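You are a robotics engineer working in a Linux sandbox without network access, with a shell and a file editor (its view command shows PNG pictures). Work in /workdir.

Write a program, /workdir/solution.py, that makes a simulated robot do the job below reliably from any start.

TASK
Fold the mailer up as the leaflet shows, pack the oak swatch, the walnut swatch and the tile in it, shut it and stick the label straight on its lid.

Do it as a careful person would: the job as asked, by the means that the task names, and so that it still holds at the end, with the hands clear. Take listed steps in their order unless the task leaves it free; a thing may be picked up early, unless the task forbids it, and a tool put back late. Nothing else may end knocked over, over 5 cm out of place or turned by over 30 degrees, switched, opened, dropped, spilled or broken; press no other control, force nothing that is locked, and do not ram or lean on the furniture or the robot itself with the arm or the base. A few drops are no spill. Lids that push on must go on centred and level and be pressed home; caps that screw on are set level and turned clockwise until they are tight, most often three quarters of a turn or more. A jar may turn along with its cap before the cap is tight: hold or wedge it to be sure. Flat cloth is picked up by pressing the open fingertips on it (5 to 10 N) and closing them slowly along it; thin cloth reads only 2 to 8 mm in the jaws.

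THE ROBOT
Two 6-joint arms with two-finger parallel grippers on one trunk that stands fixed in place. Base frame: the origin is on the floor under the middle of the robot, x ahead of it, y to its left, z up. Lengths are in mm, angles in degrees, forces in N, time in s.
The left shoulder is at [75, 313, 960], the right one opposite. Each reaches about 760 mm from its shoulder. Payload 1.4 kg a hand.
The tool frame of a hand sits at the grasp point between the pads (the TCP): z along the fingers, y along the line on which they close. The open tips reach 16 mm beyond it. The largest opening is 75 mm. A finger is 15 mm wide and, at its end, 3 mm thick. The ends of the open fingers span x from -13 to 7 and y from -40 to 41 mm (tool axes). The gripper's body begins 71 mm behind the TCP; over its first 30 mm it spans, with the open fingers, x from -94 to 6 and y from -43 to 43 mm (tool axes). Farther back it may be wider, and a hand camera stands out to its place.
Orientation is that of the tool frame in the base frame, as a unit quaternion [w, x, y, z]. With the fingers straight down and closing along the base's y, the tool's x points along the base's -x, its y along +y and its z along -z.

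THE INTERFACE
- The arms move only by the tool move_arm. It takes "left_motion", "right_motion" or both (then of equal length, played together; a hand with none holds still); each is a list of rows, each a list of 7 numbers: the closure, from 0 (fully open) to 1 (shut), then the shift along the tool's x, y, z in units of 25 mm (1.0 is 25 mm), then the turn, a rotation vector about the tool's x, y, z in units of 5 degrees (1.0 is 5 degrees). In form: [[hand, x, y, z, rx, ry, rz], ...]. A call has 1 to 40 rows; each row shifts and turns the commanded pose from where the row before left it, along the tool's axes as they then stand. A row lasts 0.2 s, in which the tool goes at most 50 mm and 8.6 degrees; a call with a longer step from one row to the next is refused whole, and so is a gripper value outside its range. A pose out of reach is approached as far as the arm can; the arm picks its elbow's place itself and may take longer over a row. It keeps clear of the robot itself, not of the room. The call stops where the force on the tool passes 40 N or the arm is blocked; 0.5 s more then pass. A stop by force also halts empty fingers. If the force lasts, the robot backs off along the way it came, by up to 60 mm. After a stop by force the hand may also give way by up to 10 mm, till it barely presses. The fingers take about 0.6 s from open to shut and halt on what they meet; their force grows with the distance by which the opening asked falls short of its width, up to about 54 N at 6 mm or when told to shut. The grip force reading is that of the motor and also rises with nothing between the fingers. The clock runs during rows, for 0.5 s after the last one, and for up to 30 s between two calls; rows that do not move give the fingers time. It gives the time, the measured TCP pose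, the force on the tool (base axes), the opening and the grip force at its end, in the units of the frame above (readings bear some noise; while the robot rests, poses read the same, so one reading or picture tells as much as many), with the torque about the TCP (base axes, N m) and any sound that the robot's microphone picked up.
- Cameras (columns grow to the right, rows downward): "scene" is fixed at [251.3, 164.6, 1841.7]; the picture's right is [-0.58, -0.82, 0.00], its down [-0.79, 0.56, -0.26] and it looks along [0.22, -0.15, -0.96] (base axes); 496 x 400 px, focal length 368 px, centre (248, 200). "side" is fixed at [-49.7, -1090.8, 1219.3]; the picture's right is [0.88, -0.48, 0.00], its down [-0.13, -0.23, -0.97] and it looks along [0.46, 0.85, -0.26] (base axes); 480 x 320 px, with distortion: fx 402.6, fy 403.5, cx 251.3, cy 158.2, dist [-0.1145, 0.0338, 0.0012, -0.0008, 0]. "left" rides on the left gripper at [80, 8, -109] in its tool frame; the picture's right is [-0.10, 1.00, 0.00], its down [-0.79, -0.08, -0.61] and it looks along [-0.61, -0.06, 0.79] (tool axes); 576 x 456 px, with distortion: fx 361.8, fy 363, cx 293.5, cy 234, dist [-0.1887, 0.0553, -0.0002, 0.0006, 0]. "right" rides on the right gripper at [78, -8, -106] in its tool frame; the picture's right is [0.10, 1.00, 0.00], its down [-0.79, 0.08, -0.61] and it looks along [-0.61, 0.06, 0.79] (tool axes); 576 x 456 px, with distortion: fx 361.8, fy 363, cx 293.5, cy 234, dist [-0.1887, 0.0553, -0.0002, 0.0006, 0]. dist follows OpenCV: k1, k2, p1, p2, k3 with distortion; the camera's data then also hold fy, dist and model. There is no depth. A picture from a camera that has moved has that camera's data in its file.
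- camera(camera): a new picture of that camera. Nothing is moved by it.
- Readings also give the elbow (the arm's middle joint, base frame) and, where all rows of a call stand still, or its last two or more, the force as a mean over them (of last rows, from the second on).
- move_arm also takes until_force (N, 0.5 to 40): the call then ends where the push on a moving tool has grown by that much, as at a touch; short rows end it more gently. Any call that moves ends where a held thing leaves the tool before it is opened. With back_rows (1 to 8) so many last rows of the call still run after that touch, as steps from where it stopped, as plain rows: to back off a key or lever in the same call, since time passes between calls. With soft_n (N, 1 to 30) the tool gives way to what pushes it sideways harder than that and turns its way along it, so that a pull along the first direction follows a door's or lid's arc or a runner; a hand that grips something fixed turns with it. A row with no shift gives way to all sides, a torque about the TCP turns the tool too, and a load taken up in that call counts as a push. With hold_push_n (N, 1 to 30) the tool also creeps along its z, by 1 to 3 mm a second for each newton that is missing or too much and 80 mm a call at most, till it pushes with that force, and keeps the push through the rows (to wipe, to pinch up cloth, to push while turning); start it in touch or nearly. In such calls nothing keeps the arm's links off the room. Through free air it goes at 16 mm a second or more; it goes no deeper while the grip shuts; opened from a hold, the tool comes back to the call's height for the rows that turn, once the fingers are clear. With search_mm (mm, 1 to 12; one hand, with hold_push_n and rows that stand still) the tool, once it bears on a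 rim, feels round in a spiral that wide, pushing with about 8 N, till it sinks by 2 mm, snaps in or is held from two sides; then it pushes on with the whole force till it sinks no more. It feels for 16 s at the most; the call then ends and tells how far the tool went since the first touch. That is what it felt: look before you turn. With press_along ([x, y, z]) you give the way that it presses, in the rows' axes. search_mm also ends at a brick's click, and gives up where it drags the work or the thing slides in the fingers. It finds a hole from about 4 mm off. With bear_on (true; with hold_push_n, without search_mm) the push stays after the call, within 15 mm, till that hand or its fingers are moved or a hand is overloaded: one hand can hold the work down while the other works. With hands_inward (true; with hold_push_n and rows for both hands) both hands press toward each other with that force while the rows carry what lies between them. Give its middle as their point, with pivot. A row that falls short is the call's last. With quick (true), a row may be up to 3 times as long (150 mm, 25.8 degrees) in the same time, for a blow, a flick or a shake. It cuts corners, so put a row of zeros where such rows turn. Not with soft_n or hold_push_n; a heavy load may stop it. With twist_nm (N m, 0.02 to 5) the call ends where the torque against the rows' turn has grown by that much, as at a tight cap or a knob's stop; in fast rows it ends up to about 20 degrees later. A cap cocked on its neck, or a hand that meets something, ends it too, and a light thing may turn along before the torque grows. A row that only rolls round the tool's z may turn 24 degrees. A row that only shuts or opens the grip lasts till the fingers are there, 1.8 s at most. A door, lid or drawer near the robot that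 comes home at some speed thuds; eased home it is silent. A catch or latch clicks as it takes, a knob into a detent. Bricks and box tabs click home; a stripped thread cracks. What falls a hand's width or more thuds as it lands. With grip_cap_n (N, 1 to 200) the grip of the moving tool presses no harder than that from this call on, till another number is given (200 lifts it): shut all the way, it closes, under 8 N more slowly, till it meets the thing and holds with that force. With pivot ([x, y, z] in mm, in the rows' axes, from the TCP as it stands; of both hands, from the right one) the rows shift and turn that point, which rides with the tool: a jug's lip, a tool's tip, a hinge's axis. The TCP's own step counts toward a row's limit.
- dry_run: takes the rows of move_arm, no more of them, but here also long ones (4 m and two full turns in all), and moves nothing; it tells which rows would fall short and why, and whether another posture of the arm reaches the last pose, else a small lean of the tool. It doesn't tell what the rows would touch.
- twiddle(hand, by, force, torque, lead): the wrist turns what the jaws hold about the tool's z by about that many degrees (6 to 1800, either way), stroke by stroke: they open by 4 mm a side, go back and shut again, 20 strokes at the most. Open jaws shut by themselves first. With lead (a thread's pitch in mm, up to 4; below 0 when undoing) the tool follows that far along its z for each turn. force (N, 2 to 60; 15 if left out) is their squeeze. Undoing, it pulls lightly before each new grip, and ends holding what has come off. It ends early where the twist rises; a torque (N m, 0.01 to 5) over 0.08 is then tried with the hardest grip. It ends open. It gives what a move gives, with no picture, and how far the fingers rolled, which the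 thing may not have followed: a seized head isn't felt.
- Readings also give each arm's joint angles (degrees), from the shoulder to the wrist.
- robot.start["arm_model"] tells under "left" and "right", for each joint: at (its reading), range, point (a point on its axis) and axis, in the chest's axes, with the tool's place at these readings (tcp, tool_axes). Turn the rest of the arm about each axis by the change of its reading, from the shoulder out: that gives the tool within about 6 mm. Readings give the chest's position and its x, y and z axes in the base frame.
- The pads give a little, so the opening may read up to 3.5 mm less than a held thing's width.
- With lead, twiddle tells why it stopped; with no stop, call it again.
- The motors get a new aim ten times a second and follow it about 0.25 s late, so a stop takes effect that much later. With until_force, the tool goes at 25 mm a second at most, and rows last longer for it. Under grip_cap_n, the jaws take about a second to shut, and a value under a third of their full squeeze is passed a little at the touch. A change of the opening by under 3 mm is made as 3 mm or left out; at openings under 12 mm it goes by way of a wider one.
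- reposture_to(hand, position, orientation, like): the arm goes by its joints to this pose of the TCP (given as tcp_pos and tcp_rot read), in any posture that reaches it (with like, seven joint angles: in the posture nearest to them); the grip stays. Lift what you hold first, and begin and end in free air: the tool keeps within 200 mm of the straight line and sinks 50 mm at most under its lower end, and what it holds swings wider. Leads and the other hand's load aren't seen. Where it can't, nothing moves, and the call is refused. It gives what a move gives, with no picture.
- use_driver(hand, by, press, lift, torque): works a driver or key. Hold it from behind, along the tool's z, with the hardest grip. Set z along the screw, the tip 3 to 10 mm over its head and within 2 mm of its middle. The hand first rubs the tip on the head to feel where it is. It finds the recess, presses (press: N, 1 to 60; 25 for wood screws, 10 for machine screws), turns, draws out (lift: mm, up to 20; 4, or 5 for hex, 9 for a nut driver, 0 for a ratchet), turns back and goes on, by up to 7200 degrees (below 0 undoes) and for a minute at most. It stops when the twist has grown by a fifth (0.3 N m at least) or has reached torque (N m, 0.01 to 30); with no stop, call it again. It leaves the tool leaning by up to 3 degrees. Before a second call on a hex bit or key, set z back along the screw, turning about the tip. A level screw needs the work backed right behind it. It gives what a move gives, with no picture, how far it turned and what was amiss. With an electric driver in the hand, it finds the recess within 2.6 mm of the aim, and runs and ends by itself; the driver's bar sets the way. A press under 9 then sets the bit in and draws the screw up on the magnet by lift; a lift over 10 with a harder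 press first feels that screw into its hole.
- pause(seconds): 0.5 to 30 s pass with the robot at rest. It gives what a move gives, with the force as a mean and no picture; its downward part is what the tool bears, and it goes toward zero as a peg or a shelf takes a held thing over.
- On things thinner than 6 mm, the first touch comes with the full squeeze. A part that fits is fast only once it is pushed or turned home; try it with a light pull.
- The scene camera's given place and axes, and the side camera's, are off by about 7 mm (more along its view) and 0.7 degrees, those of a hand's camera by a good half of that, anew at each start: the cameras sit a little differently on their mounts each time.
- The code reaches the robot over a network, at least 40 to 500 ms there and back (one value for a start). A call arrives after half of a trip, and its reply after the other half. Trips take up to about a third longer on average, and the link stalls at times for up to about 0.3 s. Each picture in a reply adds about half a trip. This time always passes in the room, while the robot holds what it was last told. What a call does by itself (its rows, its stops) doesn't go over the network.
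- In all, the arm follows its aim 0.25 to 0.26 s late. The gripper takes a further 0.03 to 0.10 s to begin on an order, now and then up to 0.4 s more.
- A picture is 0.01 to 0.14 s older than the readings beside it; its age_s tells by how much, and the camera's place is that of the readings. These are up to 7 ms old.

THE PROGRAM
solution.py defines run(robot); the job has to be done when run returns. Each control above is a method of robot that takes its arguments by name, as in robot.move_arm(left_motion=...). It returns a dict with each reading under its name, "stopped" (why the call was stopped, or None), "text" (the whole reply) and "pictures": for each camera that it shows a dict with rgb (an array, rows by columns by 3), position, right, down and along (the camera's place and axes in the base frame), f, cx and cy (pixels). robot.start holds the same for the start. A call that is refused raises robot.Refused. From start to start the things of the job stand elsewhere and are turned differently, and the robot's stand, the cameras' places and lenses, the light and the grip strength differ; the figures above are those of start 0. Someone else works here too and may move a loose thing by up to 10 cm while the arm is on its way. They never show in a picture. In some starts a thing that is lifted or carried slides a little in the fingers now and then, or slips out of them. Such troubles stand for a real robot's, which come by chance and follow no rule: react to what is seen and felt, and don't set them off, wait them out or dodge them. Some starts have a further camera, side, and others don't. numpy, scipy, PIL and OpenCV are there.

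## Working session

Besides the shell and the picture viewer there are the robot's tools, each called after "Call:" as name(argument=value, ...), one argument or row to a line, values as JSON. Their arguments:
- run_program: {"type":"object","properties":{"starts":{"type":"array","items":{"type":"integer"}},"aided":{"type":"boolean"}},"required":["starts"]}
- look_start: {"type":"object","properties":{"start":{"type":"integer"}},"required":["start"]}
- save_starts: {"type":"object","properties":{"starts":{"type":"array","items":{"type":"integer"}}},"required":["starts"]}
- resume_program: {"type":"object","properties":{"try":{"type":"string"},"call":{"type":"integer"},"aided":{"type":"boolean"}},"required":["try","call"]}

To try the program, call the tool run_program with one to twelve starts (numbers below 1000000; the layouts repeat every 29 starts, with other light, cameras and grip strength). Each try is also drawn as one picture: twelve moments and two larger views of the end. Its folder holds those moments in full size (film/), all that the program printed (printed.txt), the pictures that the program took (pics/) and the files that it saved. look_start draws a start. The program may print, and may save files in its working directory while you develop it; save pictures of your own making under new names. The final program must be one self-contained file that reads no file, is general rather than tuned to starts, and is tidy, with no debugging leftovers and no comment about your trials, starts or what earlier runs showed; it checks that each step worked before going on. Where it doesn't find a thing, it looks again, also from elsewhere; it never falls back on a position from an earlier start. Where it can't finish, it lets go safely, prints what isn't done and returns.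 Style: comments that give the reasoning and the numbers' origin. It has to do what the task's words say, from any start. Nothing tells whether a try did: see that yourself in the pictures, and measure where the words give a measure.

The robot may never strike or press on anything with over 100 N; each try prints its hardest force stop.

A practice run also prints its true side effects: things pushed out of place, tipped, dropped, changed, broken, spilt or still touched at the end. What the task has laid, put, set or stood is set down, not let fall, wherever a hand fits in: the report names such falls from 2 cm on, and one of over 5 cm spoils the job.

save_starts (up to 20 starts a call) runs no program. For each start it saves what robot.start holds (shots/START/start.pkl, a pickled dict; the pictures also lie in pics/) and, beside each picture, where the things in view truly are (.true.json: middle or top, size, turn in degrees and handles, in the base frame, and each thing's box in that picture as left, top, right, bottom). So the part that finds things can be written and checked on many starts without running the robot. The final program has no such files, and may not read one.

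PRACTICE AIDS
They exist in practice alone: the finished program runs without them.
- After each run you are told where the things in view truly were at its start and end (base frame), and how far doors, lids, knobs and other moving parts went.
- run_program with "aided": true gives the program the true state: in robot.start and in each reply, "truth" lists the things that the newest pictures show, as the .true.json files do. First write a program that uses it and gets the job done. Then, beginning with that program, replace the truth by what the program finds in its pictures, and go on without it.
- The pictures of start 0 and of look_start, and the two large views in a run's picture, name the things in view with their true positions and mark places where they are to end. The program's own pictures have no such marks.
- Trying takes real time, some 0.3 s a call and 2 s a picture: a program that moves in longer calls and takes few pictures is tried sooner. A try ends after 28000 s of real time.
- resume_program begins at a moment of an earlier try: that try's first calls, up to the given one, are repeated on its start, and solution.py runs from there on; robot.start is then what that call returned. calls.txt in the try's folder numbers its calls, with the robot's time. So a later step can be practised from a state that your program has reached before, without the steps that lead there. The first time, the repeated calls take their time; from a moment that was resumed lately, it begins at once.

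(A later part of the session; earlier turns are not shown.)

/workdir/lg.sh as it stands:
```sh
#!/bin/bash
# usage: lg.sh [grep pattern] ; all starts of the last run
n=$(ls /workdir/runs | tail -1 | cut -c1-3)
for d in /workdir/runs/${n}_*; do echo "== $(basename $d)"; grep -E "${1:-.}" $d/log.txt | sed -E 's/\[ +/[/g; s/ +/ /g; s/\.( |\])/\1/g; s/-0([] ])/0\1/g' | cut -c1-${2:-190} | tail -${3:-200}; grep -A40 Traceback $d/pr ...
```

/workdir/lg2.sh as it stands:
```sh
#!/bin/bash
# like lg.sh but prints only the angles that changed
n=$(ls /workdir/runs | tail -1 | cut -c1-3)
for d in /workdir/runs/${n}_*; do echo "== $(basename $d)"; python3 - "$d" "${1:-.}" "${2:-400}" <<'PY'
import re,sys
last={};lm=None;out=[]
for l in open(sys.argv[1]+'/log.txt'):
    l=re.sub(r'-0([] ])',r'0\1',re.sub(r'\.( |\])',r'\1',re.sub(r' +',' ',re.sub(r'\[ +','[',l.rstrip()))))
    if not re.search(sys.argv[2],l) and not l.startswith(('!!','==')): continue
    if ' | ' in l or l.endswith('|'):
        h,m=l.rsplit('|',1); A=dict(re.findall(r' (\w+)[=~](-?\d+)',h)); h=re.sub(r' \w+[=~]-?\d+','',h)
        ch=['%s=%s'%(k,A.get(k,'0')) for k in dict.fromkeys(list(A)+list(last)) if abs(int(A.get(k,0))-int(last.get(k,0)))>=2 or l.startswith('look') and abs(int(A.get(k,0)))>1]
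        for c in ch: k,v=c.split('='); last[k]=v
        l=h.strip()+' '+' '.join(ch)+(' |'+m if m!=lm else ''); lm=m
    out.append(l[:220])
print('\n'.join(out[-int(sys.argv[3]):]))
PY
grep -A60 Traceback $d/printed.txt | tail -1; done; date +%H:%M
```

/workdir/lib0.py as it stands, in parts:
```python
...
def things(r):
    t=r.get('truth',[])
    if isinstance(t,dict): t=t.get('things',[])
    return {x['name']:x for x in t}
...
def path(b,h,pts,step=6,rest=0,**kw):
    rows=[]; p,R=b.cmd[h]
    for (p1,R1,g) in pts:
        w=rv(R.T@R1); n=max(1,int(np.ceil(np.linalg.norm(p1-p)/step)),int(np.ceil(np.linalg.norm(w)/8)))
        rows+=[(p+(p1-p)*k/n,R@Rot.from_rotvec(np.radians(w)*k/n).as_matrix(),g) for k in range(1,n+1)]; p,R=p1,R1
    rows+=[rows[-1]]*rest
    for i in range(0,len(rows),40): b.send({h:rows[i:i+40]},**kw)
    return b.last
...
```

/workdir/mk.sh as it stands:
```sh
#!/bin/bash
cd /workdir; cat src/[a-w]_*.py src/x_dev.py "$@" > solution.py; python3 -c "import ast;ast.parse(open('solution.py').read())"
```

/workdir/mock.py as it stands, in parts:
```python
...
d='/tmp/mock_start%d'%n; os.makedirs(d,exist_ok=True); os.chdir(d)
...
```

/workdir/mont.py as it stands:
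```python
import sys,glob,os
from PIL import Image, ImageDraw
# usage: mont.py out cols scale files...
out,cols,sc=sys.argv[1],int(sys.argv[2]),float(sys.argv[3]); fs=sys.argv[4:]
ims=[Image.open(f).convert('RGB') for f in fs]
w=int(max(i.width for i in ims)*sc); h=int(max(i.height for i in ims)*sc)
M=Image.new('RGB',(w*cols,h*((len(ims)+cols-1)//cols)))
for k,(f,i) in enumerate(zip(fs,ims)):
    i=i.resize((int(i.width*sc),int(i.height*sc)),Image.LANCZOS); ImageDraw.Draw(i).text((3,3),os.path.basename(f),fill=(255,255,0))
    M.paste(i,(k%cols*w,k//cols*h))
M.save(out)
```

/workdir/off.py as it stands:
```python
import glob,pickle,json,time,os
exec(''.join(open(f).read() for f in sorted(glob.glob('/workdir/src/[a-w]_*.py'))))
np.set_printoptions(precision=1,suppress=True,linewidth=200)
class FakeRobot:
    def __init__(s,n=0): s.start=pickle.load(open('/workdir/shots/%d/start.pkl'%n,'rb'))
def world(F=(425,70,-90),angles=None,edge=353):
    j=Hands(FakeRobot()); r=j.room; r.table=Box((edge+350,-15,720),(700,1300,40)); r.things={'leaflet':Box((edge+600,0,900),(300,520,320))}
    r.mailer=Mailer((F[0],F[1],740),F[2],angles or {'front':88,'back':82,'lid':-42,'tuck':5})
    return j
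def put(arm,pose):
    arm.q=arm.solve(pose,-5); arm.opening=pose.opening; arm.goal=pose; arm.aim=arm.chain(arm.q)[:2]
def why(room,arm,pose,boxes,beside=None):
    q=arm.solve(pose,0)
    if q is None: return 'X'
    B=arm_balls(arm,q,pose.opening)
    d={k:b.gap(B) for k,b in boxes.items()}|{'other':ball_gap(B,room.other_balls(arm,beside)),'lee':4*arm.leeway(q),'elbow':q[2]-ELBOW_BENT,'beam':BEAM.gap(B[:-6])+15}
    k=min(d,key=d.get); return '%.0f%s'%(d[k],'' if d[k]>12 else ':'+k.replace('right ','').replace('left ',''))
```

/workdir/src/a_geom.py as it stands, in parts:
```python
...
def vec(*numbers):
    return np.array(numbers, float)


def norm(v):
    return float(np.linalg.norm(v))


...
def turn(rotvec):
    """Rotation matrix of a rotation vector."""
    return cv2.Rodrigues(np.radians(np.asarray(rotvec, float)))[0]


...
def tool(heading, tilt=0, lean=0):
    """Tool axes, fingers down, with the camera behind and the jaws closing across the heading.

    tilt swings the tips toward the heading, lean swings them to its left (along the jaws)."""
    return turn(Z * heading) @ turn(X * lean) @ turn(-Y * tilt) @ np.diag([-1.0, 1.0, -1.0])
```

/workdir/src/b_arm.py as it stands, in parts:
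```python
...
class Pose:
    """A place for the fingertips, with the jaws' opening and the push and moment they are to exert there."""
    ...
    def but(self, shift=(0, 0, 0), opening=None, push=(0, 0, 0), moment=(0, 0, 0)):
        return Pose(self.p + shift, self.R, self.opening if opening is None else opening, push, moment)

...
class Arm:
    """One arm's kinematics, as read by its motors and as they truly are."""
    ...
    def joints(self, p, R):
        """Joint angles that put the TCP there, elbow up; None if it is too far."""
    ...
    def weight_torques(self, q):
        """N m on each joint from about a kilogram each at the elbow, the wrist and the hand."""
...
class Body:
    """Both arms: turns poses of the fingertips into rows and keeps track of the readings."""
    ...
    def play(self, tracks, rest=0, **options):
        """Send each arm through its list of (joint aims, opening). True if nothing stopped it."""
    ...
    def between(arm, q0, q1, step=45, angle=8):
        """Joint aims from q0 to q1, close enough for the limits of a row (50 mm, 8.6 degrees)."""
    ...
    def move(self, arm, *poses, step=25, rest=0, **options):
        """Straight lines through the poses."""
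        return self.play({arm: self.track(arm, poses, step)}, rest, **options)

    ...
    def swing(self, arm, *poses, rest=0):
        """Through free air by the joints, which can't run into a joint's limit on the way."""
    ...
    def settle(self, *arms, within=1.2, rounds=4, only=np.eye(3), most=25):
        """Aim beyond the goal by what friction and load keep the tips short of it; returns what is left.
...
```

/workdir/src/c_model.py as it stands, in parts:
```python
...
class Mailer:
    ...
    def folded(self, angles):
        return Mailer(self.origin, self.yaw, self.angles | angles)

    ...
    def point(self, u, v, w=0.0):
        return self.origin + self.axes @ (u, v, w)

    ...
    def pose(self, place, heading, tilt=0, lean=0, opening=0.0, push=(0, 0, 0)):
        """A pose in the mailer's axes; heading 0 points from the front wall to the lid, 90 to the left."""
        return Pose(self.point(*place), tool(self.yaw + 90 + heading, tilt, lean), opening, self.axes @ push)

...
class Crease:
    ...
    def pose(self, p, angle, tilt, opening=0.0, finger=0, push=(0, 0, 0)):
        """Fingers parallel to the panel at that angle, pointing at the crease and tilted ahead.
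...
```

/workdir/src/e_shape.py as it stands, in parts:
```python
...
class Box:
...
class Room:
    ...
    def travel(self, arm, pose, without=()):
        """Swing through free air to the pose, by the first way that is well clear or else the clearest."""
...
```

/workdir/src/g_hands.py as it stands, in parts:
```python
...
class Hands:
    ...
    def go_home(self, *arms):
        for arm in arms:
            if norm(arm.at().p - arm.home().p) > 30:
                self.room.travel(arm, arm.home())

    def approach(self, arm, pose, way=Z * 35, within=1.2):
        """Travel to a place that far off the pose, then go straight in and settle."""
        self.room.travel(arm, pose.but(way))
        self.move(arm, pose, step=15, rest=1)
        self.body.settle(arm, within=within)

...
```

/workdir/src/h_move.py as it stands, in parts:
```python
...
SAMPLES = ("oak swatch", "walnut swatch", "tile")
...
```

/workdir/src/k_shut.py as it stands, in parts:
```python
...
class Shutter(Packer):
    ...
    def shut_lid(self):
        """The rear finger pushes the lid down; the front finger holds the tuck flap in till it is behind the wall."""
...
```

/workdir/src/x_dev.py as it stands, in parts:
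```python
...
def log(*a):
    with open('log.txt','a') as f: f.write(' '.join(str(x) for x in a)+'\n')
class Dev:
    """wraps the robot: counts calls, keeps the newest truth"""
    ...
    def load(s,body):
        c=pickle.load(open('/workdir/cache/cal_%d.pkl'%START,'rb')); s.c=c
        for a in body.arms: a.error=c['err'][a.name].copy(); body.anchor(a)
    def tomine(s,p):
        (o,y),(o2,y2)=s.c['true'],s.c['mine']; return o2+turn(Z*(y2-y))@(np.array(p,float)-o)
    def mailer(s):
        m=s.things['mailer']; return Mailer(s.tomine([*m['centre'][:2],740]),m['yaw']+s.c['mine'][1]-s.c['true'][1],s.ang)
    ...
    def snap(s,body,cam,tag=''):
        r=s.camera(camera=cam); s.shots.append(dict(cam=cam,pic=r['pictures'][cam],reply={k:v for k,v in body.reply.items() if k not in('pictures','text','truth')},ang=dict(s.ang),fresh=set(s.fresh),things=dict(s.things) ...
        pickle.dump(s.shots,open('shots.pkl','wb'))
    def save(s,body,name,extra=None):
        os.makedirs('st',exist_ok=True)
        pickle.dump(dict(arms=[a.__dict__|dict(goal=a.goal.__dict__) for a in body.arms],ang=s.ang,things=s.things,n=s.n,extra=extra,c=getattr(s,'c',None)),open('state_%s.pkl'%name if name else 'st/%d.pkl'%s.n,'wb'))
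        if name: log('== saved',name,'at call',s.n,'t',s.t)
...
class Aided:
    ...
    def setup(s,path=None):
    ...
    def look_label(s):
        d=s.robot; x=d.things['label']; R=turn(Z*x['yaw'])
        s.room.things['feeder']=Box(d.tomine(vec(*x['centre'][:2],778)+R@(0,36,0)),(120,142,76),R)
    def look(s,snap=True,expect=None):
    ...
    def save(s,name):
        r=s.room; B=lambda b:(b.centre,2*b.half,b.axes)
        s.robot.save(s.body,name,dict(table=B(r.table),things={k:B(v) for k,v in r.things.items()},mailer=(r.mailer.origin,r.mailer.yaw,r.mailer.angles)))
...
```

```bash
cd /workdir && cat > e29.py <<'E'
class J(Aided,Shutter): pass
def run(robot):
    j=J(Dev(robot)); j.setup('051_start0/state_tuck.pkl'); L,R=j.body.arms; room=j.room; d=j.robot
    j.shut_lid(); room.mailer=j.mailer.folded({'lid':90}); j.go_home(L,R); j.look(); j.save('shut')
    x=d.things['label']; c=d.tomine(x['centre']); A=turn(Z*x['yaw']); h=x['yaw']+90
    room.travel(R,Pose(c+A@(0,-40,50),tool(h,12),75)); d.snap(j.body,'right')
    room.travel(R,Pose(c+A@(0,-75,10),tool(h+90,0,-45),40)); d.snap(j.body,'right')
    room.travel(R,Pose(c+A@(0,-90,-20),tool(h,45),75)); d.snap(j.body,'right')
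    j.go_home(R)
    room.travel(L,j.mailer.pose((0,20,110),0,0,0,75)); d.snap(j.body,'left')
    j.go_home(L); j.save('shut2')
E
./mk.sh e29.py && python3 mock.py runs/051_start0/state_tuck.pkl; grep -n "call" runs/051_start0/log.txt | tail -3
```

```text
#516 lift_off l [-29. -84. 109.] e[0. 0. 0.] F[-1.  0. -1.] o75 F~90 B~90 RFe~90 LFe~90 RBe~90 LBe~90 Ro~90 Lo~90 Rt~85 Lt~92 Ri~95 Li~87 lid~-6 tuck~81 Rw~90 Lw~90 | 408 9 741 y-91 t0
== saved shut at call 518 t 36.599999999999994
!! leeway 2.3 left
#506 approach l [ -8.  39. 158.] e[0. 0. 0.] F[-1.  0. -1.] o75 F~90 B~90 RFe~90 LFe~90 RBe~90 LBe~9
  File "/workdir/solution.py", line 1661, in run
    room.travel(R,Pose(c+A@(0,-40,50),tool(h,12),75)); d.snap(j.body,'right')
  File "/workdir/solution.py", line 919, in travel
    raise Trouble("no free way for the %s hand" % arm.name)
<run_path>.Trouble: no free way for the right hand

30:== saved wing_right at call 481 t 861.7
44:== saved tuck at call 501 t 907.6
65:== saved shut at call 539 t 970.9
```

```bash
cd /workdir && sed -i 's/c+A@(0,-40,50),tool(h,12)/c+A@(0,-50,50),tool(h,30)/; s/c+A@(0,-90,-20),tool(h,45)/c+A@(0,-90,0),tool(h,45)/' e29.py && sed -i 's/A@(0,36,0)/XX/; s/R@(0,36,0)),(120,142,76)/R@(0,48,0)),(120,118,76)/' src/x_dev.py && ./mk.sh e29.py && python3 mock.py runs/051_start0/state_tuck.pkl | tail -4
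```

```text
  File "/workdir/solution.py", line 919, in travel
    raise Trouble("no free way for the %s hand" % arm.name)
<run_path>.Trouble: no free way for the left hand
```

```bash
cd /workdir && sed -i 's/j.mailer.pose((0,20,110),0,0,0,75)/j.mailer.pose((0,20,110),-30,10,0,75)/' e29.py && ./mk.sh e29.py && python3 mock.py runs/051_start0/state_tuck.pkl | tail -4; tail -3 /tmp/mock_start0/log.txt | cut -c1-100
```

```text
!! leeway 2.3 left
#506 approach l [ -8.  39. 158.] e[0. 0. 0.] F[-1.  0. -1.] o75 F~90 B~90 RFe~90 LFe~90 RBe~90 LBe~9
mock ok, t=54
#516 lift_off l [-29. -84. 109.] e[0. 0. 0.] F[-1.  0. -1.] o75 F~90 B~90 RFe~90 LFe~90 RBe~90 LBe~9
== saved shut at call 518 t 36.599999999999994
== saved shut2 at call 524 t 54.19999999999999
```

Call:
resume_program(
  try="051_start0",
  call=501,
  aided=true,
)

```text
start 0: the program ran to its end; ended at 978 s after 37 calls; force stops 0; side effects: none; picture: runs/053_start0/film.png
truly, at the start (base frame, mm): mailer middle [438.0, -3.0, 741.0], turned -88.0 degrees; oak swatch middle [640.0, 194.0, 748.0], turned 129.0 degrees; mailer inside top [442.0, -2.0, 743.0], turned -88.0 degrees; walnut swatch middle [683.0, 360.0, 748.0], turned 10.0 degrees; tile middle [446.0, 298.0, 748.0], turned 61.0 degrees; label middle [642.0, -330.0, 815.0], turned -105.0 degrees; mailer front wall middle [350.0, -5.0, 741.0], turned to -0.0 degrees (shut 90.0, open 0.0); mailer right front ear middle [355.0, -120.0, 741.0], turned to -0.0 degrees (shut 90.0, open 0.0); mailer left front ear middle [348.0, 110.0, 741.0], turned to -0.0 degrees (shut 90.0, open 0.0); mailer right outer wall middle [442.0, -127.0, 741.0], turned to -0.0 degrees (shut 90.0, open 0.0); mailer right wall top middle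 [443.0, -162.0, 741.0], turned to 0.0 degrees (shut 90.0, open 0.0); mailer right inner wall middle [444.0, -197.0, 741.0], turned to 0.0 degrees (shut 90.0, open 0.0); mailer left outer wall middle [434.0, 122.0, 741.0], turned to -0.0 degrees (shut 90.0, open 0.0); mailer back wall middle [526.0, 0.0, 741.0], turned to -0.0 degrees (shut 90.0, open 0.0); mailer right back ear middle [528.0, -115.0, 741.0], turned to 0.0 degrees (shut 90.0, open 0.0); mailer left wall top middle [433.0, 157.0, 741.0], turned to 0.0 degrees (shut 90.0, open 0.0)
truly, at the end (base frame, mm): oak swatch middle [429.0, 60.0, 751.0], turned 176.0 degrees; label middle [642.0, -330.0, 815.0], turned -105.0 degrees; mailer left wall top middle [427.0, 98.0, 804.0], turned to 91.9 degrees (shut 90.0, open 0.0); mailer right wall top middle [415.0, -82.0, 805.0], turned to 84.6 degrees (shut 90.0, open 0.0); mailer right front ear middle [383.0, -80.0, 772.0], turned to 89.5 degrees (shut 90.0, open 0.0); mailer left outer wall middle [427.0, 101.0, 773.0], turned to 89.6 degrees (shut 90.0, open 0.0); mailer right outer wall middle [414.0, -85.0, 773.0], turned to 89.6 degrees (shut 90.0, open 0.0); mailer left inner wall middle [427.0, 94.0, 773.0], turned to 87.5 degrees (shut 90.0, open 0.0); mailer right inner wall middle [415.0, -78.0, 774.0], turned to 94.7 degrees (shut 90.0, open 0.0); mailer left lid wing middle [427.0, 90.0, 779.0], turned to 90.0 degrees (shut 90.0, open 0.0); mailer right lid wing middle [416.0, -74.0, 779.0], turned to 90.3 degrees (shut 90.0, open 0.0); mailer front wall middle [364.0, 12.0, 773.0], turned to 89.2 degrees (shut 90.0, open 0.0); mailer tuck flap middle [367.0, 12.0, 772.0], turned to 88.6 degrees (shut 90.0, open 0.0); mailer lid middle [421.0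, 8.0, 802.0], turned to 91.0 degrees (shut 90.0, open 0.0); label feeder middle [688.0, -342.0, 777.0], turned -105.0 degrees; mailer back wall middle [476.0, 4.0, 773.0], turned to 91.2 degrees (shut 90.0, open 0.0)
truly, parts that move: mailer front wall turns from 90 (shut) to 0 (open) degrees: -0 at the start, -0 to 90.3 on the way, 89.2 at the end; mailer right front ear turns from 90 (shut) to 0 (open) degrees: -0 at the start, -0 to 89.5 on the way, 89.5 at the end; mailer left front ear turns from 90 (shut) to 0 (open) degrees: -0 at the start, -0 to -0 on the way, -0 at the end; mailer right outer wall turns from 90 (shut) to 0 (open) degrees: -0 at the start, -0 to 89.6 on the way, 89.6 at the end; mailer right wall top turns from 90 (shut) to 0 (open) degrees: 0 at the start, 0 to 84.6 on the way, 84.6 at the end; mailer right inner wall turns from 90 (shut) to 0 (open) degrees: 0 at the start, 0 to 94.7 on the way, 94.7 at the end; mailer left outer wall turns from 90 (shut) to 0 (open) degrees: -0 at the start, -0 to 89.6 on the way, 89.6 at the end; mailer back wall turns from 90 (shut) to 0 (open) degrees: -0 at the start, -0 to 91.2 on the way, 91.2 at the end
```

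```bash
cd /workdir && ./lg2.sh . 30; ls runs/053_start0/pics | tail; python3 mont.py v/a.png 2 1 $(ls runs/053_start0/pics/*.png | grep -E "right|left" | tail -4)
```

```text
== 053_start0
#503 press r [86 -30 78] e[2 -1 0] F[0 -1 1] o0 F=90 B=90 RFe=90 LFe=90 RBe=90 LBe=90 Ro=90 Lo=90 Rt=85 Lt=92 Ri=95 Li=87 lid=-6 tuck=81 Rw=90 Lw=90 | 408 9 741 y-91 t0
#503 settled r [86 -30 78] e[2 -1 0] F[0 -1 1] o0 
#504 press r [88 -30 72] e[4 -2 -1] F[0 0 10] o0 
#506 approach l [-11 39 153] e[-2 0 -5] F[1 0 0] o75 
#508 settled l [-8 40 160] e[1 1 1] F[4 9 2] o75 
#509 shut_lid l [-7 -35 124] e[2 3 5] F[2 4 3] o75 lid=42
#511 settled l [-7 -38 121] e[1 1 1] F[0 2 3] o75 lid=46
#512 shut_lid l [-8 -31 116] e[0 -5 -2] F[0 1 2] o50 lid=49 | 406 10 741 y-89 t0
#513 shut_lid l [-9 -30 104] e[-1 -17 -10] F[2 0 3] o27 lid=59 tuck=116
#515 settled l [-11 -7 115] e[-2 6 1] F[0 -2 2] o27 lid=52 tuck=118 | 421 7 741 y-96 t0
#516 shut_lid l [-10 -9 102] e[-2 17 16] F[0 0 2] o27 lid=60 tuck=115 | 431 7 741 y-97 t0
#519 settled l [-9 -26 85] e[0 0 0] F[-1 0 2] o27 lid=71 tuck=104 | 427 7 741 y-96 t0
#520 shut_lid l [-9 -58 80] e[-1 -9 -6] F[1 -1 1] o62 lid=81 tuck=98 | 421 8 741 y-94 t0
#521 lift_off r [108 -62 69] e[2 -2 -5] F[0 -1 -2] o0 
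#522 shut_lid l [-8 -63 64] e[0 -5 -4] F[0 0 2] o75 lid=91 tuck=88
#523 shut_lid l [-8 -62 65] e[0 -4 -3] F[0 0 11] o74 
#525 lift_off l [-10 -60 130] e[-1 3 -4] F[-1 -5 -1] o74 
look F=89 B=91 RFe=90 LFe=90 RBe=90 LBe=90 Ro=90 Lo=90 Rt=85 Lt=92 Ri=95 Li=88 lid=91 tuck=89 Rw=90 Lw=90
== saved shut at call 528 t 960.2
== saved shut2 at call 538 t 978.3
02:50
598_scene.json
598_scene.png
600_right.json
600_right.png
602_right.json
602_right.png
604_right.json
604_right.png
607_left.json
607_left.png
```

View /workdir/v/a.png

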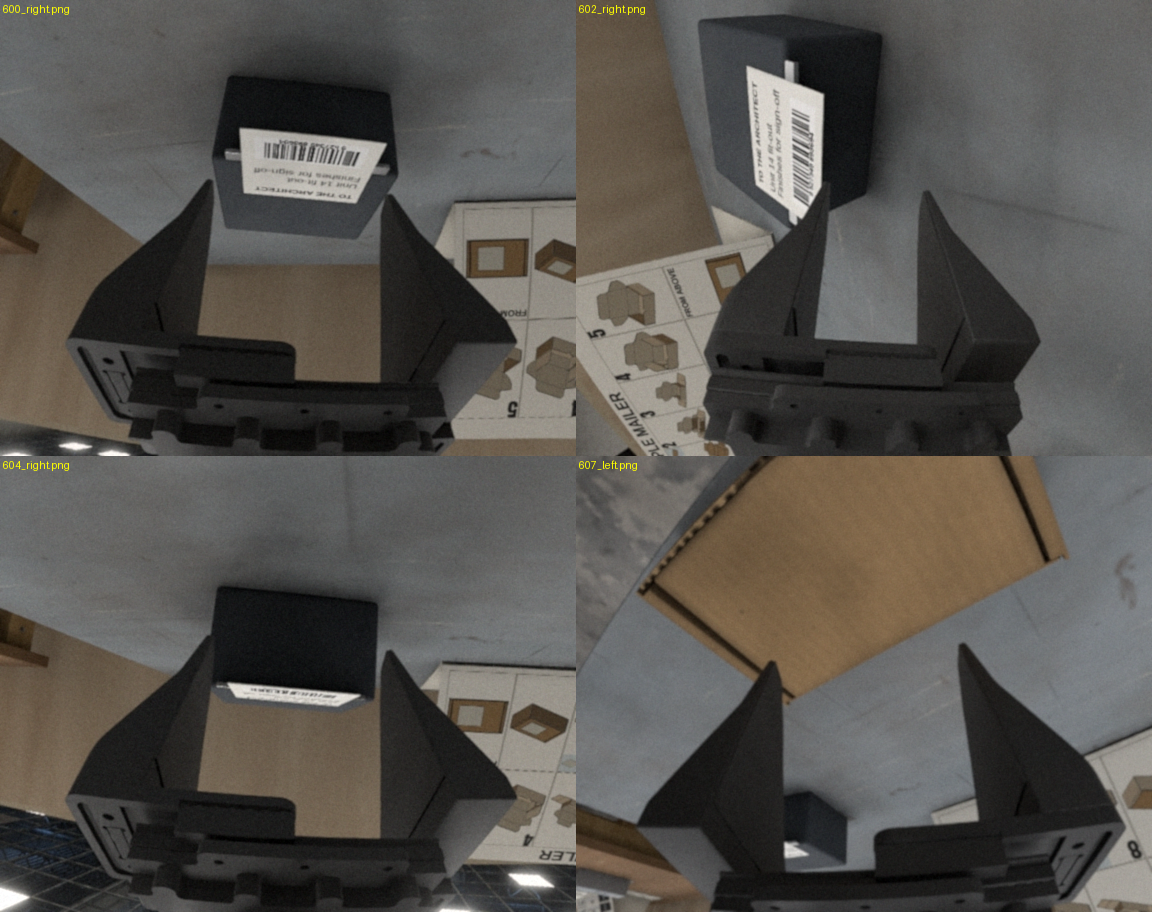

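```bash
cd /workdir && cat > t.py <<'E'
from off import *
import matplotlib; matplotlib.use('Agg')
E
python3 -c "import matplotlib" 2>&1; cat > t.py <<'E'
from off import *
import re
rows={}
for run in sorted(glob.glob('runs/0[3-5]*_start*')):
    fs=sorted(glob.glob(run+'/st/*.pkl'),key=lambda f:int(os.path.basename(f)[:-4]))
    prev=None
    for f in fs:
        d=pickle.load(open(f,'rb'))
        cur=[]
        for i,x in enumerate(d['arms']):
            a=Arm(x['name']); aim=a.joints(*x['aim'])
            cur.append((aim,x['q'],x['goal'],x['trim']))
            if prev is not None and aim is not None and prev[i][0] is not None and norm(aim-prev[i][0])>1e-6:
                p=x['goal']['p']
                rows.setdefault((run[-6:],x['name']),[]).append(np.r_[aim-x['q'],x['q']-prev[i][1],a.weight_torques(x['q']),norm(x['goal']['push'])+norm(x['goal']['moment']),p[2],x['opening'],norm(x['trim'])])
        prev=cur
np.set_printoptions(precision=2)
for k,v in rows.items():
    v=np.array(v); free=v[(v[:,18]==0)&(v[:,19]>870)]
    print(k,len(v),len(free))
    for jn in range(6):
        for lo,hi in((-999,-8),(-8,-2),(-2,-.3),(.3,2),(2,8),(8,999)):
            s=free[(free[:,6+jn]>lo)&(free[:,6+jn]<hi)][:,jn]
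            print('%5.2f±%.2f(%2d)'%(np.median(s),1.48*np.median(abs(s-np.median(s))),len(s)) if len(s) else '-'*14,end=' ')
        print()
E
python3 t.py
```

```text
Traceback (most recent call last):
  File "<string>", line 1, in <module>
    import matplotlib
ModuleNotFoundError: No module named 'matplotlib'
('start0', 'right') 252 52
 0.02±0.30(25) -------------- --------------  0.23±0.06( 3)  0.35±0.02( 3)  0.29±0.08( 4) 
-0.67±0.44(25) -0.51±0.26( 4) -0.75±0.06( 2) -0.23±0.54( 3) -0.11±0.00( 1) -0.22±0.11( 5) 
 0.17±0.39(14) --------------  0.62±0.00( 1)  0.30±0.17( 2)  0.57±0.33( 5) -0.18±2.15(19) 
-0.71±0.31( 8) -0.70±0.05( 3) -0.61±0.28( 7) -0.49±0.63( 2) -0.62±0.00( 1) -0.04±0.85(24) 
-0.22±0.43(17) -0.63±0.00( 1) -0.04±0.11( 4) --------------  0.47±0.00( 1) -0.33±0.15(11) 
-0.11±0.24(18)  0.12±0.00( 1)  0.39±0.15( 3)  0.45±0.17( 5)  0.65±0.02( 3)  0.39±0.30( 5) 
('start0', 'left') 612 94
-0.18±0.30(38) --------------  0.21±0.40( 5)  0.44±0.16( 6)  0.33±0.06( 5)  0.26±0.09(13) 
-0.38±0.59(39) -0.72±0.34(14) -0.84±0.07( 5)  0.08±0.07( 3)  0.01±0.24( 6) -0.09±0.59(11) 
 0.26±0.99(17)  0.39±0.38( 7)  0.15±0.60(10) -0.05±0.65( 6)  0.18±0.52(13)  0.34±0.66(30) 
 0.17±0.34(11) -0.27±1.27( 7) -0.12±0.65(11)  0.09±0.23( 8) -0.05±0.09( 3)  0.02±0.81(46) 
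-0.22±0.30(29) -1.33±0.58( 7)  0.17±0.09( 4)  0.52±0.25( 3)  0.14±0.04( 2)  0.18±0.30(17) 
-0.42±0.38(38) -------------- -0.44±0.13( 5) -0.27±0.53( 4) -0.20±0.34( 5) -0.22±0.30(13) 
```

```bash
cd /workdir && cat > e30.py <<'E'
def run(robot):
    b=Body(robot); out=[]
    for pi,P in enumerate((lambda a:Pose((330,a.side*330,950),tool(-a.side*20,10)),lambda a:Pose((540,a.side*180,900),tool(-a.side*10,35)))):
        for a in b.arms: b.swing(a,P(a),rest=1)
        base={a:a.joints(*a.aim) for a in b.arms}
        seq=[3,6,6.3,6.6,6.3,6,5.7,5.4,5.1,4.8,4.5,4.2,2,0,0.3,.6,.9,1.2,1.5,1.8,2.1,-2,2]
        for s in seq:
            tr={}
            for a in b.arms:
                tr[a]=[(q,75) for q in b.between(a,a.joints(*a.aim),base[a]+s*vec(1,-1,1,1,1,1),step=10,angle=3)]
            b.play(tr,rest=1)
            out.append([pi,s]+[x for a in b.arms for x in (a.joints(*a.aim)-a.joints(*a.read_pose))]+[x for a in b.arms for x in a.weight_torques(a.q)])
    np.save('fr.npy',np.array(out))
E
./mk.sh e30.py
```

```text
(no output)
```

Call:
run_program(
  starts=[0,14],
)

```text
start 0: the program ran to its end; ended at 61 s after 50 calls; force stops 0; side effects: none; picture: runs/054_start0/film.png
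truly, at the start (base frame, mm): mailer middle [438.0, -3.0, 741.0], turned -88.0 degrees; oak swatch middle [640.0, 194.0, 748.0], turned 129.0 degrees; mailer inside top [442.0, -2.0, 743.0], turned -88.0 degrees; walnut swatch middle [683.0, 360.0, 748.0], turned 10.0 degrees; tile middle [446.0, 298.0, 748.0], turned 61.0 degrees; label middle [642.0, -330.0, 815.0], turned -105.0 degrees; mailer front wall middle [350.0, -5.0, 741.0], turned to -0.0 degrees (shut 90.0, open 0.0); mailer right front ear middle [355.0, -120.0, 741.0], turned to -0.0 degrees (shut 90.0, open 0.0); mailer left front ear middle [348.0, 110.0, 741.0], turned to -0.0 degrees (shut 90.0, open 0.0); mailer right outer wall middle [442.0, -127.0, 741.0], turned to -0.0 degrees (shut 90.0, open 0.0); mailer right wall top middle [443.0, -162.0, 741.0], turned to 0.0 degrees (shut 90.0, open 0.0); mailer right inner wall middle [444.0, -197.0, 741.0], turned to 0.0 degrees (shut 90.0, open 0.0); mailer left outer wall middle [434.0, 122.0, 741.0], turned to -0.0 degrees (shut 90.0, open 0.0); mailer back wall middle [526.0, 0.0, 741.0], turned to -0.0 degrees (shut 90.0, open 0.0); mailer right back ear middle [528.0, -115.0, 741.0], turned to 0.0 degrees (shut 90.0, open 0.0); mailer left wall top middle [433.0, 157.0, 741.0], turned to 0.0 degrees (shut 90.0, open 0.0)
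truly, at the end (base frame, mm): mailer middle [438.0, -3.0, 741.0], turned -88.0 degrees; oak swatch middle [640.0, 194.0, 748.0], turned 129.0 degrees; mailer inside top [442.0, -2.0, 743.0], turned -88.0 degrees; walnut swatch middle [683.0, 360.0, 748.0], turned 10.0 degrees; tile middle [446.0, 298.0, 748.0], turned 61.0 degrees; label middle [642.0, -330.0, 815.0], turned -105.0 degrees; mailer right back ear middle [528.0, -115.0, 741.0], turned to 0.0 degrees (shut 90.0, open 0.0); mailer right wall top middle [443.0, -162.0, 741.0], turned to 0.0 degrees (shut 90.0, open 0.0); mailer right inner wall middle [444.0, -197.0, 741.0], turned to 0.0 degrees (shut 90.0, open 0.0); mailer left back ear middle [521.0, 115.0, 741.0], turned to 0.0 degrees (shut 90.0, open 0.0); mailer right outer wall middle [442.0, -127.0, 741.0], turned to -0.0 degrees (shut 90.0, open 0.0); mailer left wall top middle [433.0, 157.0, 741.0], turned to 0.0 degrees (shut 90.0, open 0.0); mailer left inner wall middle [432.0, 192.0, 741.0], turned to 0.0 degrees (shut 90.0, open 0.0); mailer left outer wall middle [434.0, 122.0, 741.0], turned to -0.0 degrees (shut 90.0, open 0.0); mailer right lid wing middle [616.0, -102.0, 741.0], turned to 0.0 degrees (shut 90.0, open 0.0); mailer left lid wing middle [609.0, 108.0, 741.0], turned to 0.0 degrees (shut 90.0, open 0.0)
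truly, parts that move: mailer front wall turns from 90 (shut) to 0 (open) degrees: -0 at the start, -0 to -0 on the way, -0 at the end; mailer right front ear turns from 90 (shut) to 0 (open) degrees: -0 at the start, -0 to -0 on the way, -0 at the end; mailer left front ear turns from 90 (shut) to 0 (open) degrees: -0 at the start, -0 to -0 on the way, -0 at the end; mailer right outer wall turns from 90 (shut) to 0 (open) degrees: -0 at the start, -0 to -0 on the way, -0 at the end; mailer right wall top turns from 90 (shut) to 0 (open) degrees: 0 at the start, 0 to 0 on the way, 0 at the end; mailer right inner wall turns from 90 (shut) to 0 (open) degrees: 0 at the start, 0 to 0 on the way, 0 at the end; mailer left outer wall turns from 90 (shut) to 0 (open) degrees: -0 at the start, -0 to -0 on the way, -0 at the end; mailer back wall turns from 90 (shut) to 0 (open) degrees: -0 at the start, -0 to -0 on the way, -0 at the end

start 14: the program ran to its end; ended at 60 s after 50 calls; force stops 0; side effects: none; picture: runs/054_start14/film.png
truly, at the start (base frame, mm): mailer middle [390.0, 67.0, 741.0], turned -92.0 degrees; oak swatch middle [427.0, 479.0, 748.0], turned 147.0 degrees; mailer inside top [394.0, 67.0, 743.0], turned -92.0 degrees; walnut swatch middle [499.0, 364.0, 748.0], turned -135.0 degrees; tile middle [622.0, 300.0, 748.0], turned 101.0 degrees; label middle [560.0, -291.0, 815.0], turned -89.0 degrees; mailer right front ear middle [298.0, -44.0, 741.0], turned to -0.0 degrees (shut 90.0, open 0.0); mailer front wall middle [302.0, 71.0, 741.0], turned to -0.0 degrees (shut 90.0, open 0.0); mailer right outer wall middle [385.0, -58.0, 741.0], turned to -0.0 degrees (shut 90.0, open 0.0); mailer right wall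 top middle [383.0, -93.0, 741.0], turned to 0.0 degrees (shut 90.0, open 0.0); mailer right inner wall middle [382.0, -127.0, 741.0], turned to 0.0 degrees (shut 90.0, open 0.0); mailer left front ear middle [308.0, 185.0, 741.0], turned to -0.0 degrees (shut 90.0, open 0.0); mailer right back ear middle [472.0, -52.0, 741.0], turned to 0.0 degrees (shut 90.0, open 0.0); mailer back wall middle [478.0, 63.0, 741.0], turned to -0.0 degrees (shut 90.0, open 0.0); mailer left outer wall middle [395.0, 192.0, 741.0], turned to -0.0 degrees (shut 90.0, open 0.0); mailer left wall top middle [397.0, 227.0, 741.0], turned to 0.0 degrees (shut 90.0, open 0.0)
truly, at the end (base frame, mm): mailer middle [390.0, 67.0, 741.0], turned -92.0 degrees; oak swatch middle [427.0, 479.0, 748.0], turned 147.0 degrees; mailer inside top [394.0, 67.0, 743.0], turned -92.0 degrees; walnut swatch middle [499.0, 364.0, 748.0], turned -135.0 degrees; tile middle [622.0, 300.0, 748.0], turned 101.0 degrees; label middle [560.0, -291.0, 815.0], turned -89.0 degrees; mailer left back ear middle [481.0, 178.0, 741.0], turned to 0.0 degrees (shut 90.0, open 0.0); mailer left lid wing middle [569.0, 165.0, 741.0], turned to 0.0 degrees (shut 90.0, open 0.0); label feeder middle [608.0, -290.0, 777.0], turned -89.0 degrees; mailer back wall middle [478.0, 63.0, 741.0], turned to -0.0 degrees (shut 90.0, open 0.0); mailer left outer wall middle [395.0, 192.0, 741.0], turned to -0.0 degrees (shut 90.0, open 0.0); mailer lid middle [564.0, 60.0, 741.0], turned to -0.0 degrees (shut 90.0, open 0.0); mailer left wall top middle [397.0, 227.0, 741.0], turned to 0.0 degrees (shut 90.0, open 0.0); mailer right back ear middle [472.0, -52.0, 741.0], turned to 0.0 degrees (shut 90.0, open 0.0); mailer right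 lid wing middle [560.0, -46.0, 741.0], turned to 0.0 degrees (shut 90.0, open 0.0); mailer right inner wall middle [382.0, -127.0, 741.0], turned to 0.0 degrees (shut 90.0, open 0.0)
truly, parts that move: mailer right front ear turns from 90 (shut) to 0 (open) degrees: -0 at the start, -0 to -0 on the way, -0 at the end; mailer front wall turns from 90 (shut) to 0 (open) degrees: -0 at the start, -0 to -0 on the way, -0 at the end; mailer right outer wall turns from 90 (shut) to 0 (open) degrees: -0 at the start, -0 to -0 on the way, -0 at the end; mailer right wall top turns from 90 (shut) to 0 (open) degrees: 0 at the start, 0 to 0 on the way, 0 at the end; mailer right inner wall turns from 90 (shut) to 0 (open) degrees: 0 at the start, 0 to 0 on the way, 0 at the end; mailer left front ear turns from 90 (shut) to 0 (open) degrees: -0 at the start, -0 to -0 on the way, -0 at the end; mailer right back ear turns from 90 (shut) to 0 (open) degrees: 0 at the start, 0 to 0 on the way, 0 at the end; mailer back wall turns from 90 (shut) to 0 (open) degrees: -0 at the start, -0 to -0 on the way, -0 at the end
```

```bash
cd /workdir && python3 - <<'E'
import numpy as np
np.set_printoptions(precision=2,suppress=True,linewidth=200)
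a=np.load('runs/054_start0/fr.npy'); print(a[:23,1:14]); print(a[0,14:],a[23,14:])
for r in ('0','14'):
    a=np.load('runs/054_start%s/fr.npy'%r)
    for p in (0,1):
        b=a[23*p:23*p+23,2:14]; up=b[[1,2,3,19,20]].mean(0); dn=b[[10,11,12,13]].mean(0)
        print(r,p,'half',(up-dn)/2,'\n    mid',(up+dn)/2)
E
```

```text
[[ 3.    0.35 -0.3   0.45  0.02  0.58  0.55  0.1  -0.05  0.06  0.07 -0.07  0.08]
 [ 6.    0.44 -0.12  0.14  0.25  0.21  0.39  0.32 -0.05 -0.1   0.3   0.19  0.38]
 [ 6.3   0.47 -0.06  0.05  0.24  0.45  0.42  0.18  0.07 -0.06  0.22  0.33  0.35]
 [ 6.6   0.26  0.26 -0.04  0.45  0.4   0.32  0.26  0.18 -0.08  0.23  0.35  0.33]
 [ 6.3  -0.09  0.25 -0.19  0.1  -0.05 -0.03 -0.15  0.22 -0.25 -0.15 -0.1   0.03]
 [ 6.   -0.11  0.2  -0.19 -0.07 -0.09 -0.16 -0.11  0.21 -0.32 -0.17 -0.13 -0.05]
 [ 5.7  -0.1   0.22 -0.12 -0.25 -0.12 -0.27  0.12  0.21 -0.3  -0.16 -0.12  0.06]
 [ 5.4  -0.28  0.2  -0.25 -0.29 -0.4  -0.56 -0.02 -0.03  0.02 -0.48 -0.17 -0.08]
 [ 5.1   0.05  0.25 -0.28 -0.08 -0.22 -0.01 -0.16  0.12 -0.18 -0.28 -0.28 -0.33]
 [ 4.8  -0.24  0.36 -0.41 -0.27 -0.39 -0.41 -0.05  0.06 -0.11 -0.42 -0.17 -0.  ]
 [ 4.5   0.08  0.4  -0.41 -0.26 -0.01 -0.12 -0.11  0.18 -0.09 -0.52 -0.4  -0.4 ]
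 [ 4.2  -0.05 -0.1  -0.03 -0.68 -0.23 -0.25 -0.22  0.04 -0.03 -0.33 -0.37 -0.05]
 [ 2.    0.08  0.15 -0.28 -0.33 -0.04 -0.11  0.04  0.05 -0.01 -0.36 -0.12 -0.04]
 [ 0.   -0.19  0.13 -0.3   0.08 -0.24 -0.16  0.   -0.15  0.34 -0.66 -0.2  -0.09]
 [ 0.3   0.11 -0.19  0.03  0.23  0.14  0.12  0.26 -0.32  0.33 -0.28  0.06  0.18]
 [ 0.6   0.19 -0.19 -0.04  0.3   0.23  0.47  0.29 -0.4   0.49 -0.13  0.19  0.33]
 [ 0.9   0.37 -0.03  0.02  0.21  0.31  0.2   0.19 -0.37  0.48 -0.04  0.28  0.37]
 [ 1.2   0.32 -0.08  0.1   0.16  0.48  0.28  0.14 -0.19  0.16  0.27  0.26  0.45]
 [ 1.5   0.21 -0.07  0.05  0.24  0.43  0.32  0.2   0.02  0.1  -0.1   0.26  0.19]
 [ 1.8   0.15 -0.3   0.23 -0.13  0.28  0.39  0.17 -0.17  0.12  0.32  0.28  0.4 ]
 [ 2.1   0.49 -0.25  0.25  0.16  0.34  0.27  0.33 -0.09  0.21 -0.07  0.3   0.25]
 [-2.   -0.2   0.35 -0.47 -0.09 -0.25 -0.15 -0.05  0.21 -0.14 -0.37 -0.37 -0.1 ]
 [ 2.    0.41 -0.12  0.02  0.32  0.54  0.65  0.32 -0.28  0.09  0.58  0.34  0.56]]
[ 0.    4.68  4.92  0.14  0.02 -0.    0.    4.64  4.92  0.14  0.01 -0.  ] [ 0.    8.87  5.37  0.71 -0.05 -0.    0.    8.84  5.36  0.71 -0.05  0.  ]
0 0 half [ 0.19 -0.12  0.19  0.25  0.23  0.26  0.16 -0.02 -0.02  0.33  0.28  0.24] 
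    mid [ 0.17  0.03 -0.06 -0.05  0.1   0.1   0.09  0.01  0.04 -0.13  0.01  0.1 ]
0 1 half [ 0.16 -0.35  0.05  0.36  0.26  0.28  0.19 -0.29  0.02  0.46  0.26  0.33] 
    mid [ 0.05  0.08 -0.13 -0.11 -0.01  0.    0.08 -0.14  0.16 -0.18  0.14  0.  ]
14 0 half [ 0.13 -0.23  0.31  0.07  0.31  0.14  0.14 -0.07  0.15  0.1   0.24  0.22] 
    mid [ 0.07 -0.   -0.13  0.1   0.06  0.13  0.08  0.24 -0.2   0.05  0.03  0.03]
14 1 half [ 0.24 -0.28  0.04  0.32  0.34  0.25  0.15 -0.26 -0.03  0.32  0.24  0.23] 
    mid [ 0.05 -0.   -0.08  0.02  0.1   0.02 -0.02  0.05 -0.13  0.09 -0.1  -0.08]
```

```bash
cd /workdir && cat > src/l_label.py <<'E'

# ---------------------------------------------------------------- the label

LABEL = vec(80, 70, 0.3)
BITE = 13.0         # of the 24 mm that stand out over the feeder's edge
LID_TOP = 65.0


class Labeller(Shutter):
    """The leaflet's step 8."""

    @staticmethod
    def label_grip(label, slope, skew, side, opening=0.0):
        """Jaws above and below the label's free end. They slope down toward it and may be skewed in their plane."""
        return Pose(label.centre + label.axes @ (0, BITE - LABEL[1] / 2, 0),
                    tool(label.yaw + 90 + 90 * side, skew, side * (slope - 90)), opening)
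E
cat > e31.py <<'E'
class J(Aided,Labeller): pass
def run(robot):
    j=J(Dev(robot)); j.setup('053_start0/state_shut2.pkl'); L,R=j.body.arms; room=j.room; d=j.robot
    for n in SAMPLES: room.things.pop(n,0)
    def lab(tag):
        x=d.things['label']; log('==',tag,{k:v for k,v in x.items() if k not in('box','name')},'open',R.opening)
    x=d.things['label']; label=Box(d.tomine(x['centre']),LABEL,turn(Z*x['yaw'])); A=label.axes
    G=j.label_grip(label,35,0,1,30)
    j.approach(R,G.but(A@(0,-30,0)),A@(0,-15,25)); j.move(R,G,step=8,rest=1); j.body.settle(R,within=1)
    d.snap(j.body,'right')
    j.move(R,G.but(opening=0),rest=2); d.snap(j.body,'right'); lab('gripped')
    j.move(R,G.but(A@(0,3,25),0),step=5,rest=1); d.snap(j.body,'right'); lab('peel')
    j.move(R,G.but(A@(0,5,80),0),step=5,rest=1); d.snap(j.body,'right'); lab('off')
    M=j.mailer; goal=Box(M.point(0,0,LID_TOP),LABEL,M.axes); H=j.label_grip(goal,35,0,1)
    room.travel(R,H.but(Z*70)); j.body.settle(R); d.snap(j.body,'right'); d.snap(j.body,'scene'); lab('over')
    j.save('held')
E
./mk.sh e31.py && python3 mock.py runs/053_start0/state_shut2.pkl | tail -4
```

```text
mock ok, t=16
```

Call:
resume_program(
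  try="053_start0",
  call=538,
  aided=true,
)

```text
start 0: the program ran to its end; ended at 1004 s after 21 calls; force stops 0; side effects: fs label is still touched; picture: runs/055_start0/film.png
truly, at the start (base frame, mm): mailer middle [438.0, -3.0, 741.0], turned -88.0 degrees; oak swatch middle [640.0, 194.0, 748.0], turned 129.0 degrees; mailer inside top [442.0, -2.0, 743.0], turned -88.0 degrees; walnut swatch middle [683.0, 360.0, 748.0], turned 10.0 degrees; tile middle [446.0, 298.0, 748.0], turned 61.0 degrees; label middle [642.0, -330.0, 815.0], turned -105.0 degrees; mailer front wall middle [350.0, -5.0, 741.0], turned to -0.0 degrees (shut 90.0, open 0.0); mailer right front ear middle [355.0, -120.0, 741.0], turned to -0.0 degrees (shut 90.0, open 0.0); mailer left front ear middle [348.0, 110.0, 741.0], turned to -0.0 degrees (shut 90.0, open 0.0); mailer right outer wall middle [442.0, -127.0, 741.0], turned to -0.0 degrees (shut 90.0, open 0.0); mailer right wall top middle [443.0, -162.0, 741.0], turned to 0.0 degrees (shut 90.0, open 0.0); mailer right inner wall middle [444.0, -197.0, 741.0], turned to 0.0 degrees (shut 90.0, open 0.0); mailer left outer wall middle [434.0, 122.0, 741.0], turned to -0.0 degrees (shut 90.0, open 0.0); mailer back wall middle [526.0, 0.0, 741.0], turned to -0.0 degrees (shut 90.0, open 0.0); mailer right back ear middle [528.0, -115.0, 741.0], turned to 0.0 degrees (shut 90.0, open 0.0); mailer left wall top middle [433.0, 157.0, 741.0], turned to 0.0 degrees (shut 90.0, open 0.0)
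truly, at the end (base frame, mm): oak swatch middle [372.0, 86.0, 751.0], turned 167.0 degrees; mailer inside top [356.0, 37.0, 743.0], turned -100.0 degrees; walnut swatch middle [355.0, -21.0, 751.0], turned -9.0 degrees; tile middle [360.0, 33.0, 751.0], turned -10.0 degrees; label middle [414.0, -12.0, 837.0], turned -100.0 degrees; mailer lid middle [352.0, 37.0, 803.0], turned to 90.3 degrees (shut 90.0, open 0.0); mailer right wall top middle [336.0, -51.0, 805.0], turned to 84.6 degrees (shut 90.0, open 0.0); mailer back wall middle [407.0, 28.0, 773.0], turned to 91.1 degrees (shut 90.0, open 0.0); mailer right lid wing middle [338.0, -44.0, 780.0], turned to 89.8 degrees (shut 90.0, open 0.0); mailer right inner wall middle [337.0, -48.0, 774.0], turned to 94.8 degrees (shut 90.0, open 0.0); mailer right outer wall middle [335.0, -55.0, 773.0], turned to 89.6 degrees (shut 90.0, open 0.0); label feeder middle [456.0, -22.0, 789.0], turned -100.0 degrees; mailer tuck flap middle [299.0, 47.0, 774.0], turned to 89.3 degrees (shut 90.0, open 0.0); mailer front wall middle [296.0, 47.0, 773.0], turned to 89.2 degrees (shut 90.0, open 0.0); mailer left wall top middle [367.0, 126.0, 804.0], turned to 91.9 degrees (shut 90.0, open 0.0); mailer left lid wing middle [366.0, 118.0, 780.0], turned to 89.9 degrees (shut 90.0, open 0.0)
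truly, parts that move: mailer front wall turns from 90 (shut) to 0 (open) degrees: -0 at the start, -0 to 90.3 on the way, 89.2 at the end; mailer right front ear turns from 90 (shut) to 0 (open) degrees: -0 at the start, -0 to -0 on the way, -0 at the end; mailer left front ear turns from 90 (shut) to 0 (open) degrees: -0 at the start, -0 to -0 on the way, -0 at the end; mailer right outer wall turns from 90 (shut) to 0 (open) degrees: -0 at the start, -0 to 89.6 on the way, 89.6 at the end; mailer right wall top turns from 90 (shut) to 0 (open) degrees: 0 at the start, 0 to 84.6 on the way, 84.6 at the end; mailer right inner wall turns from 90 (shut) to 0 (open) degrees: 0 at the start, 0 to 94.8 on the way, 94.8 at the end; mailer left outer wall turns from 90 (shut) to 0 (open) degrees: -0 at the start, -0 to 89.6 on the way, 89.6 at the end; mailer back wall turns from 90 (shut) to 0 (open) degrees: -0 at the start, -0 to 91.2 on the way, 91.1 at the end
```

```bash
cd /workdir && ./lg2.sh . 30; python3 mont.py v/a.png 3 0.8 $(ls runs/055_start0/pics/*.png | tail -6)
```

```text
== 055_start0
#540 approach r [313 189 74] e[1 -3 -1] F[0 -2 1] o30 F=89 B=91 RFe=90 LFe=90 RBe=90 LBe=90 Ro=90 Lo=90 Rt=85 Lt=92 Ri=95 Li=88 lid=91 tuck=89 Rw=90 Lw=90 | 421 8 741 y-94 t0
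#541 settled r [312 194 75] e[0 1 0] F[0 -3 2] o30 
#542 run r [317 225 75] e[-1 2 0] F[0 -3 2] o30 
#545 settled r [318 223 75] e[0 0 0] F[0 2 -1] o30 
#547 run r [318 223 82] e[0 0 7] F[-2 0 0] o0 
== gripped {'centre': [641.0, -330.0, 822.0], 'size': [80.0, 70.0, 0.0], 'yaw': -105.0, 'tilt': 0, 'foot_top_z': [815.0, 829.0]} open 0.1
#549 run r [317 223 84] e[-1 -3 -16] F[-1 7 -8] o0 
== peel {'centre': [641.0, -330.0, 822.0], 'size': [80.0, 70.0, 0.0], 'yaw': -105.0, 'tilt': 0, 'foot_top_z': [815.0, 830.0]} open 0.1
#551 run r [315 201 87] e[-4 -26 -68] F[0 6 -14] o0 
== off {'centre': [618.0, -327.0, 824.0], 'size': [80.0, 70.0, 0.0], 'yaw': -104.0, 'tilt': 0, 'foot_top_z': [815.0, 833.0]} open 0.1
#557 settled r [15 -28 105] e[15 -6 -30] F[4 3 -13] o0  | 352 37 741 y-100 t0
== over {'centre': [414.0, -12.0, 837.0], 'size': [80.0, 70.0, 0.0], 'yaw': -100.0, 'tilt': 8, 'foot_top_z': [825.0, 850.0]} open 0.2
== saved held at call 559 t 1003.4
02:56
```

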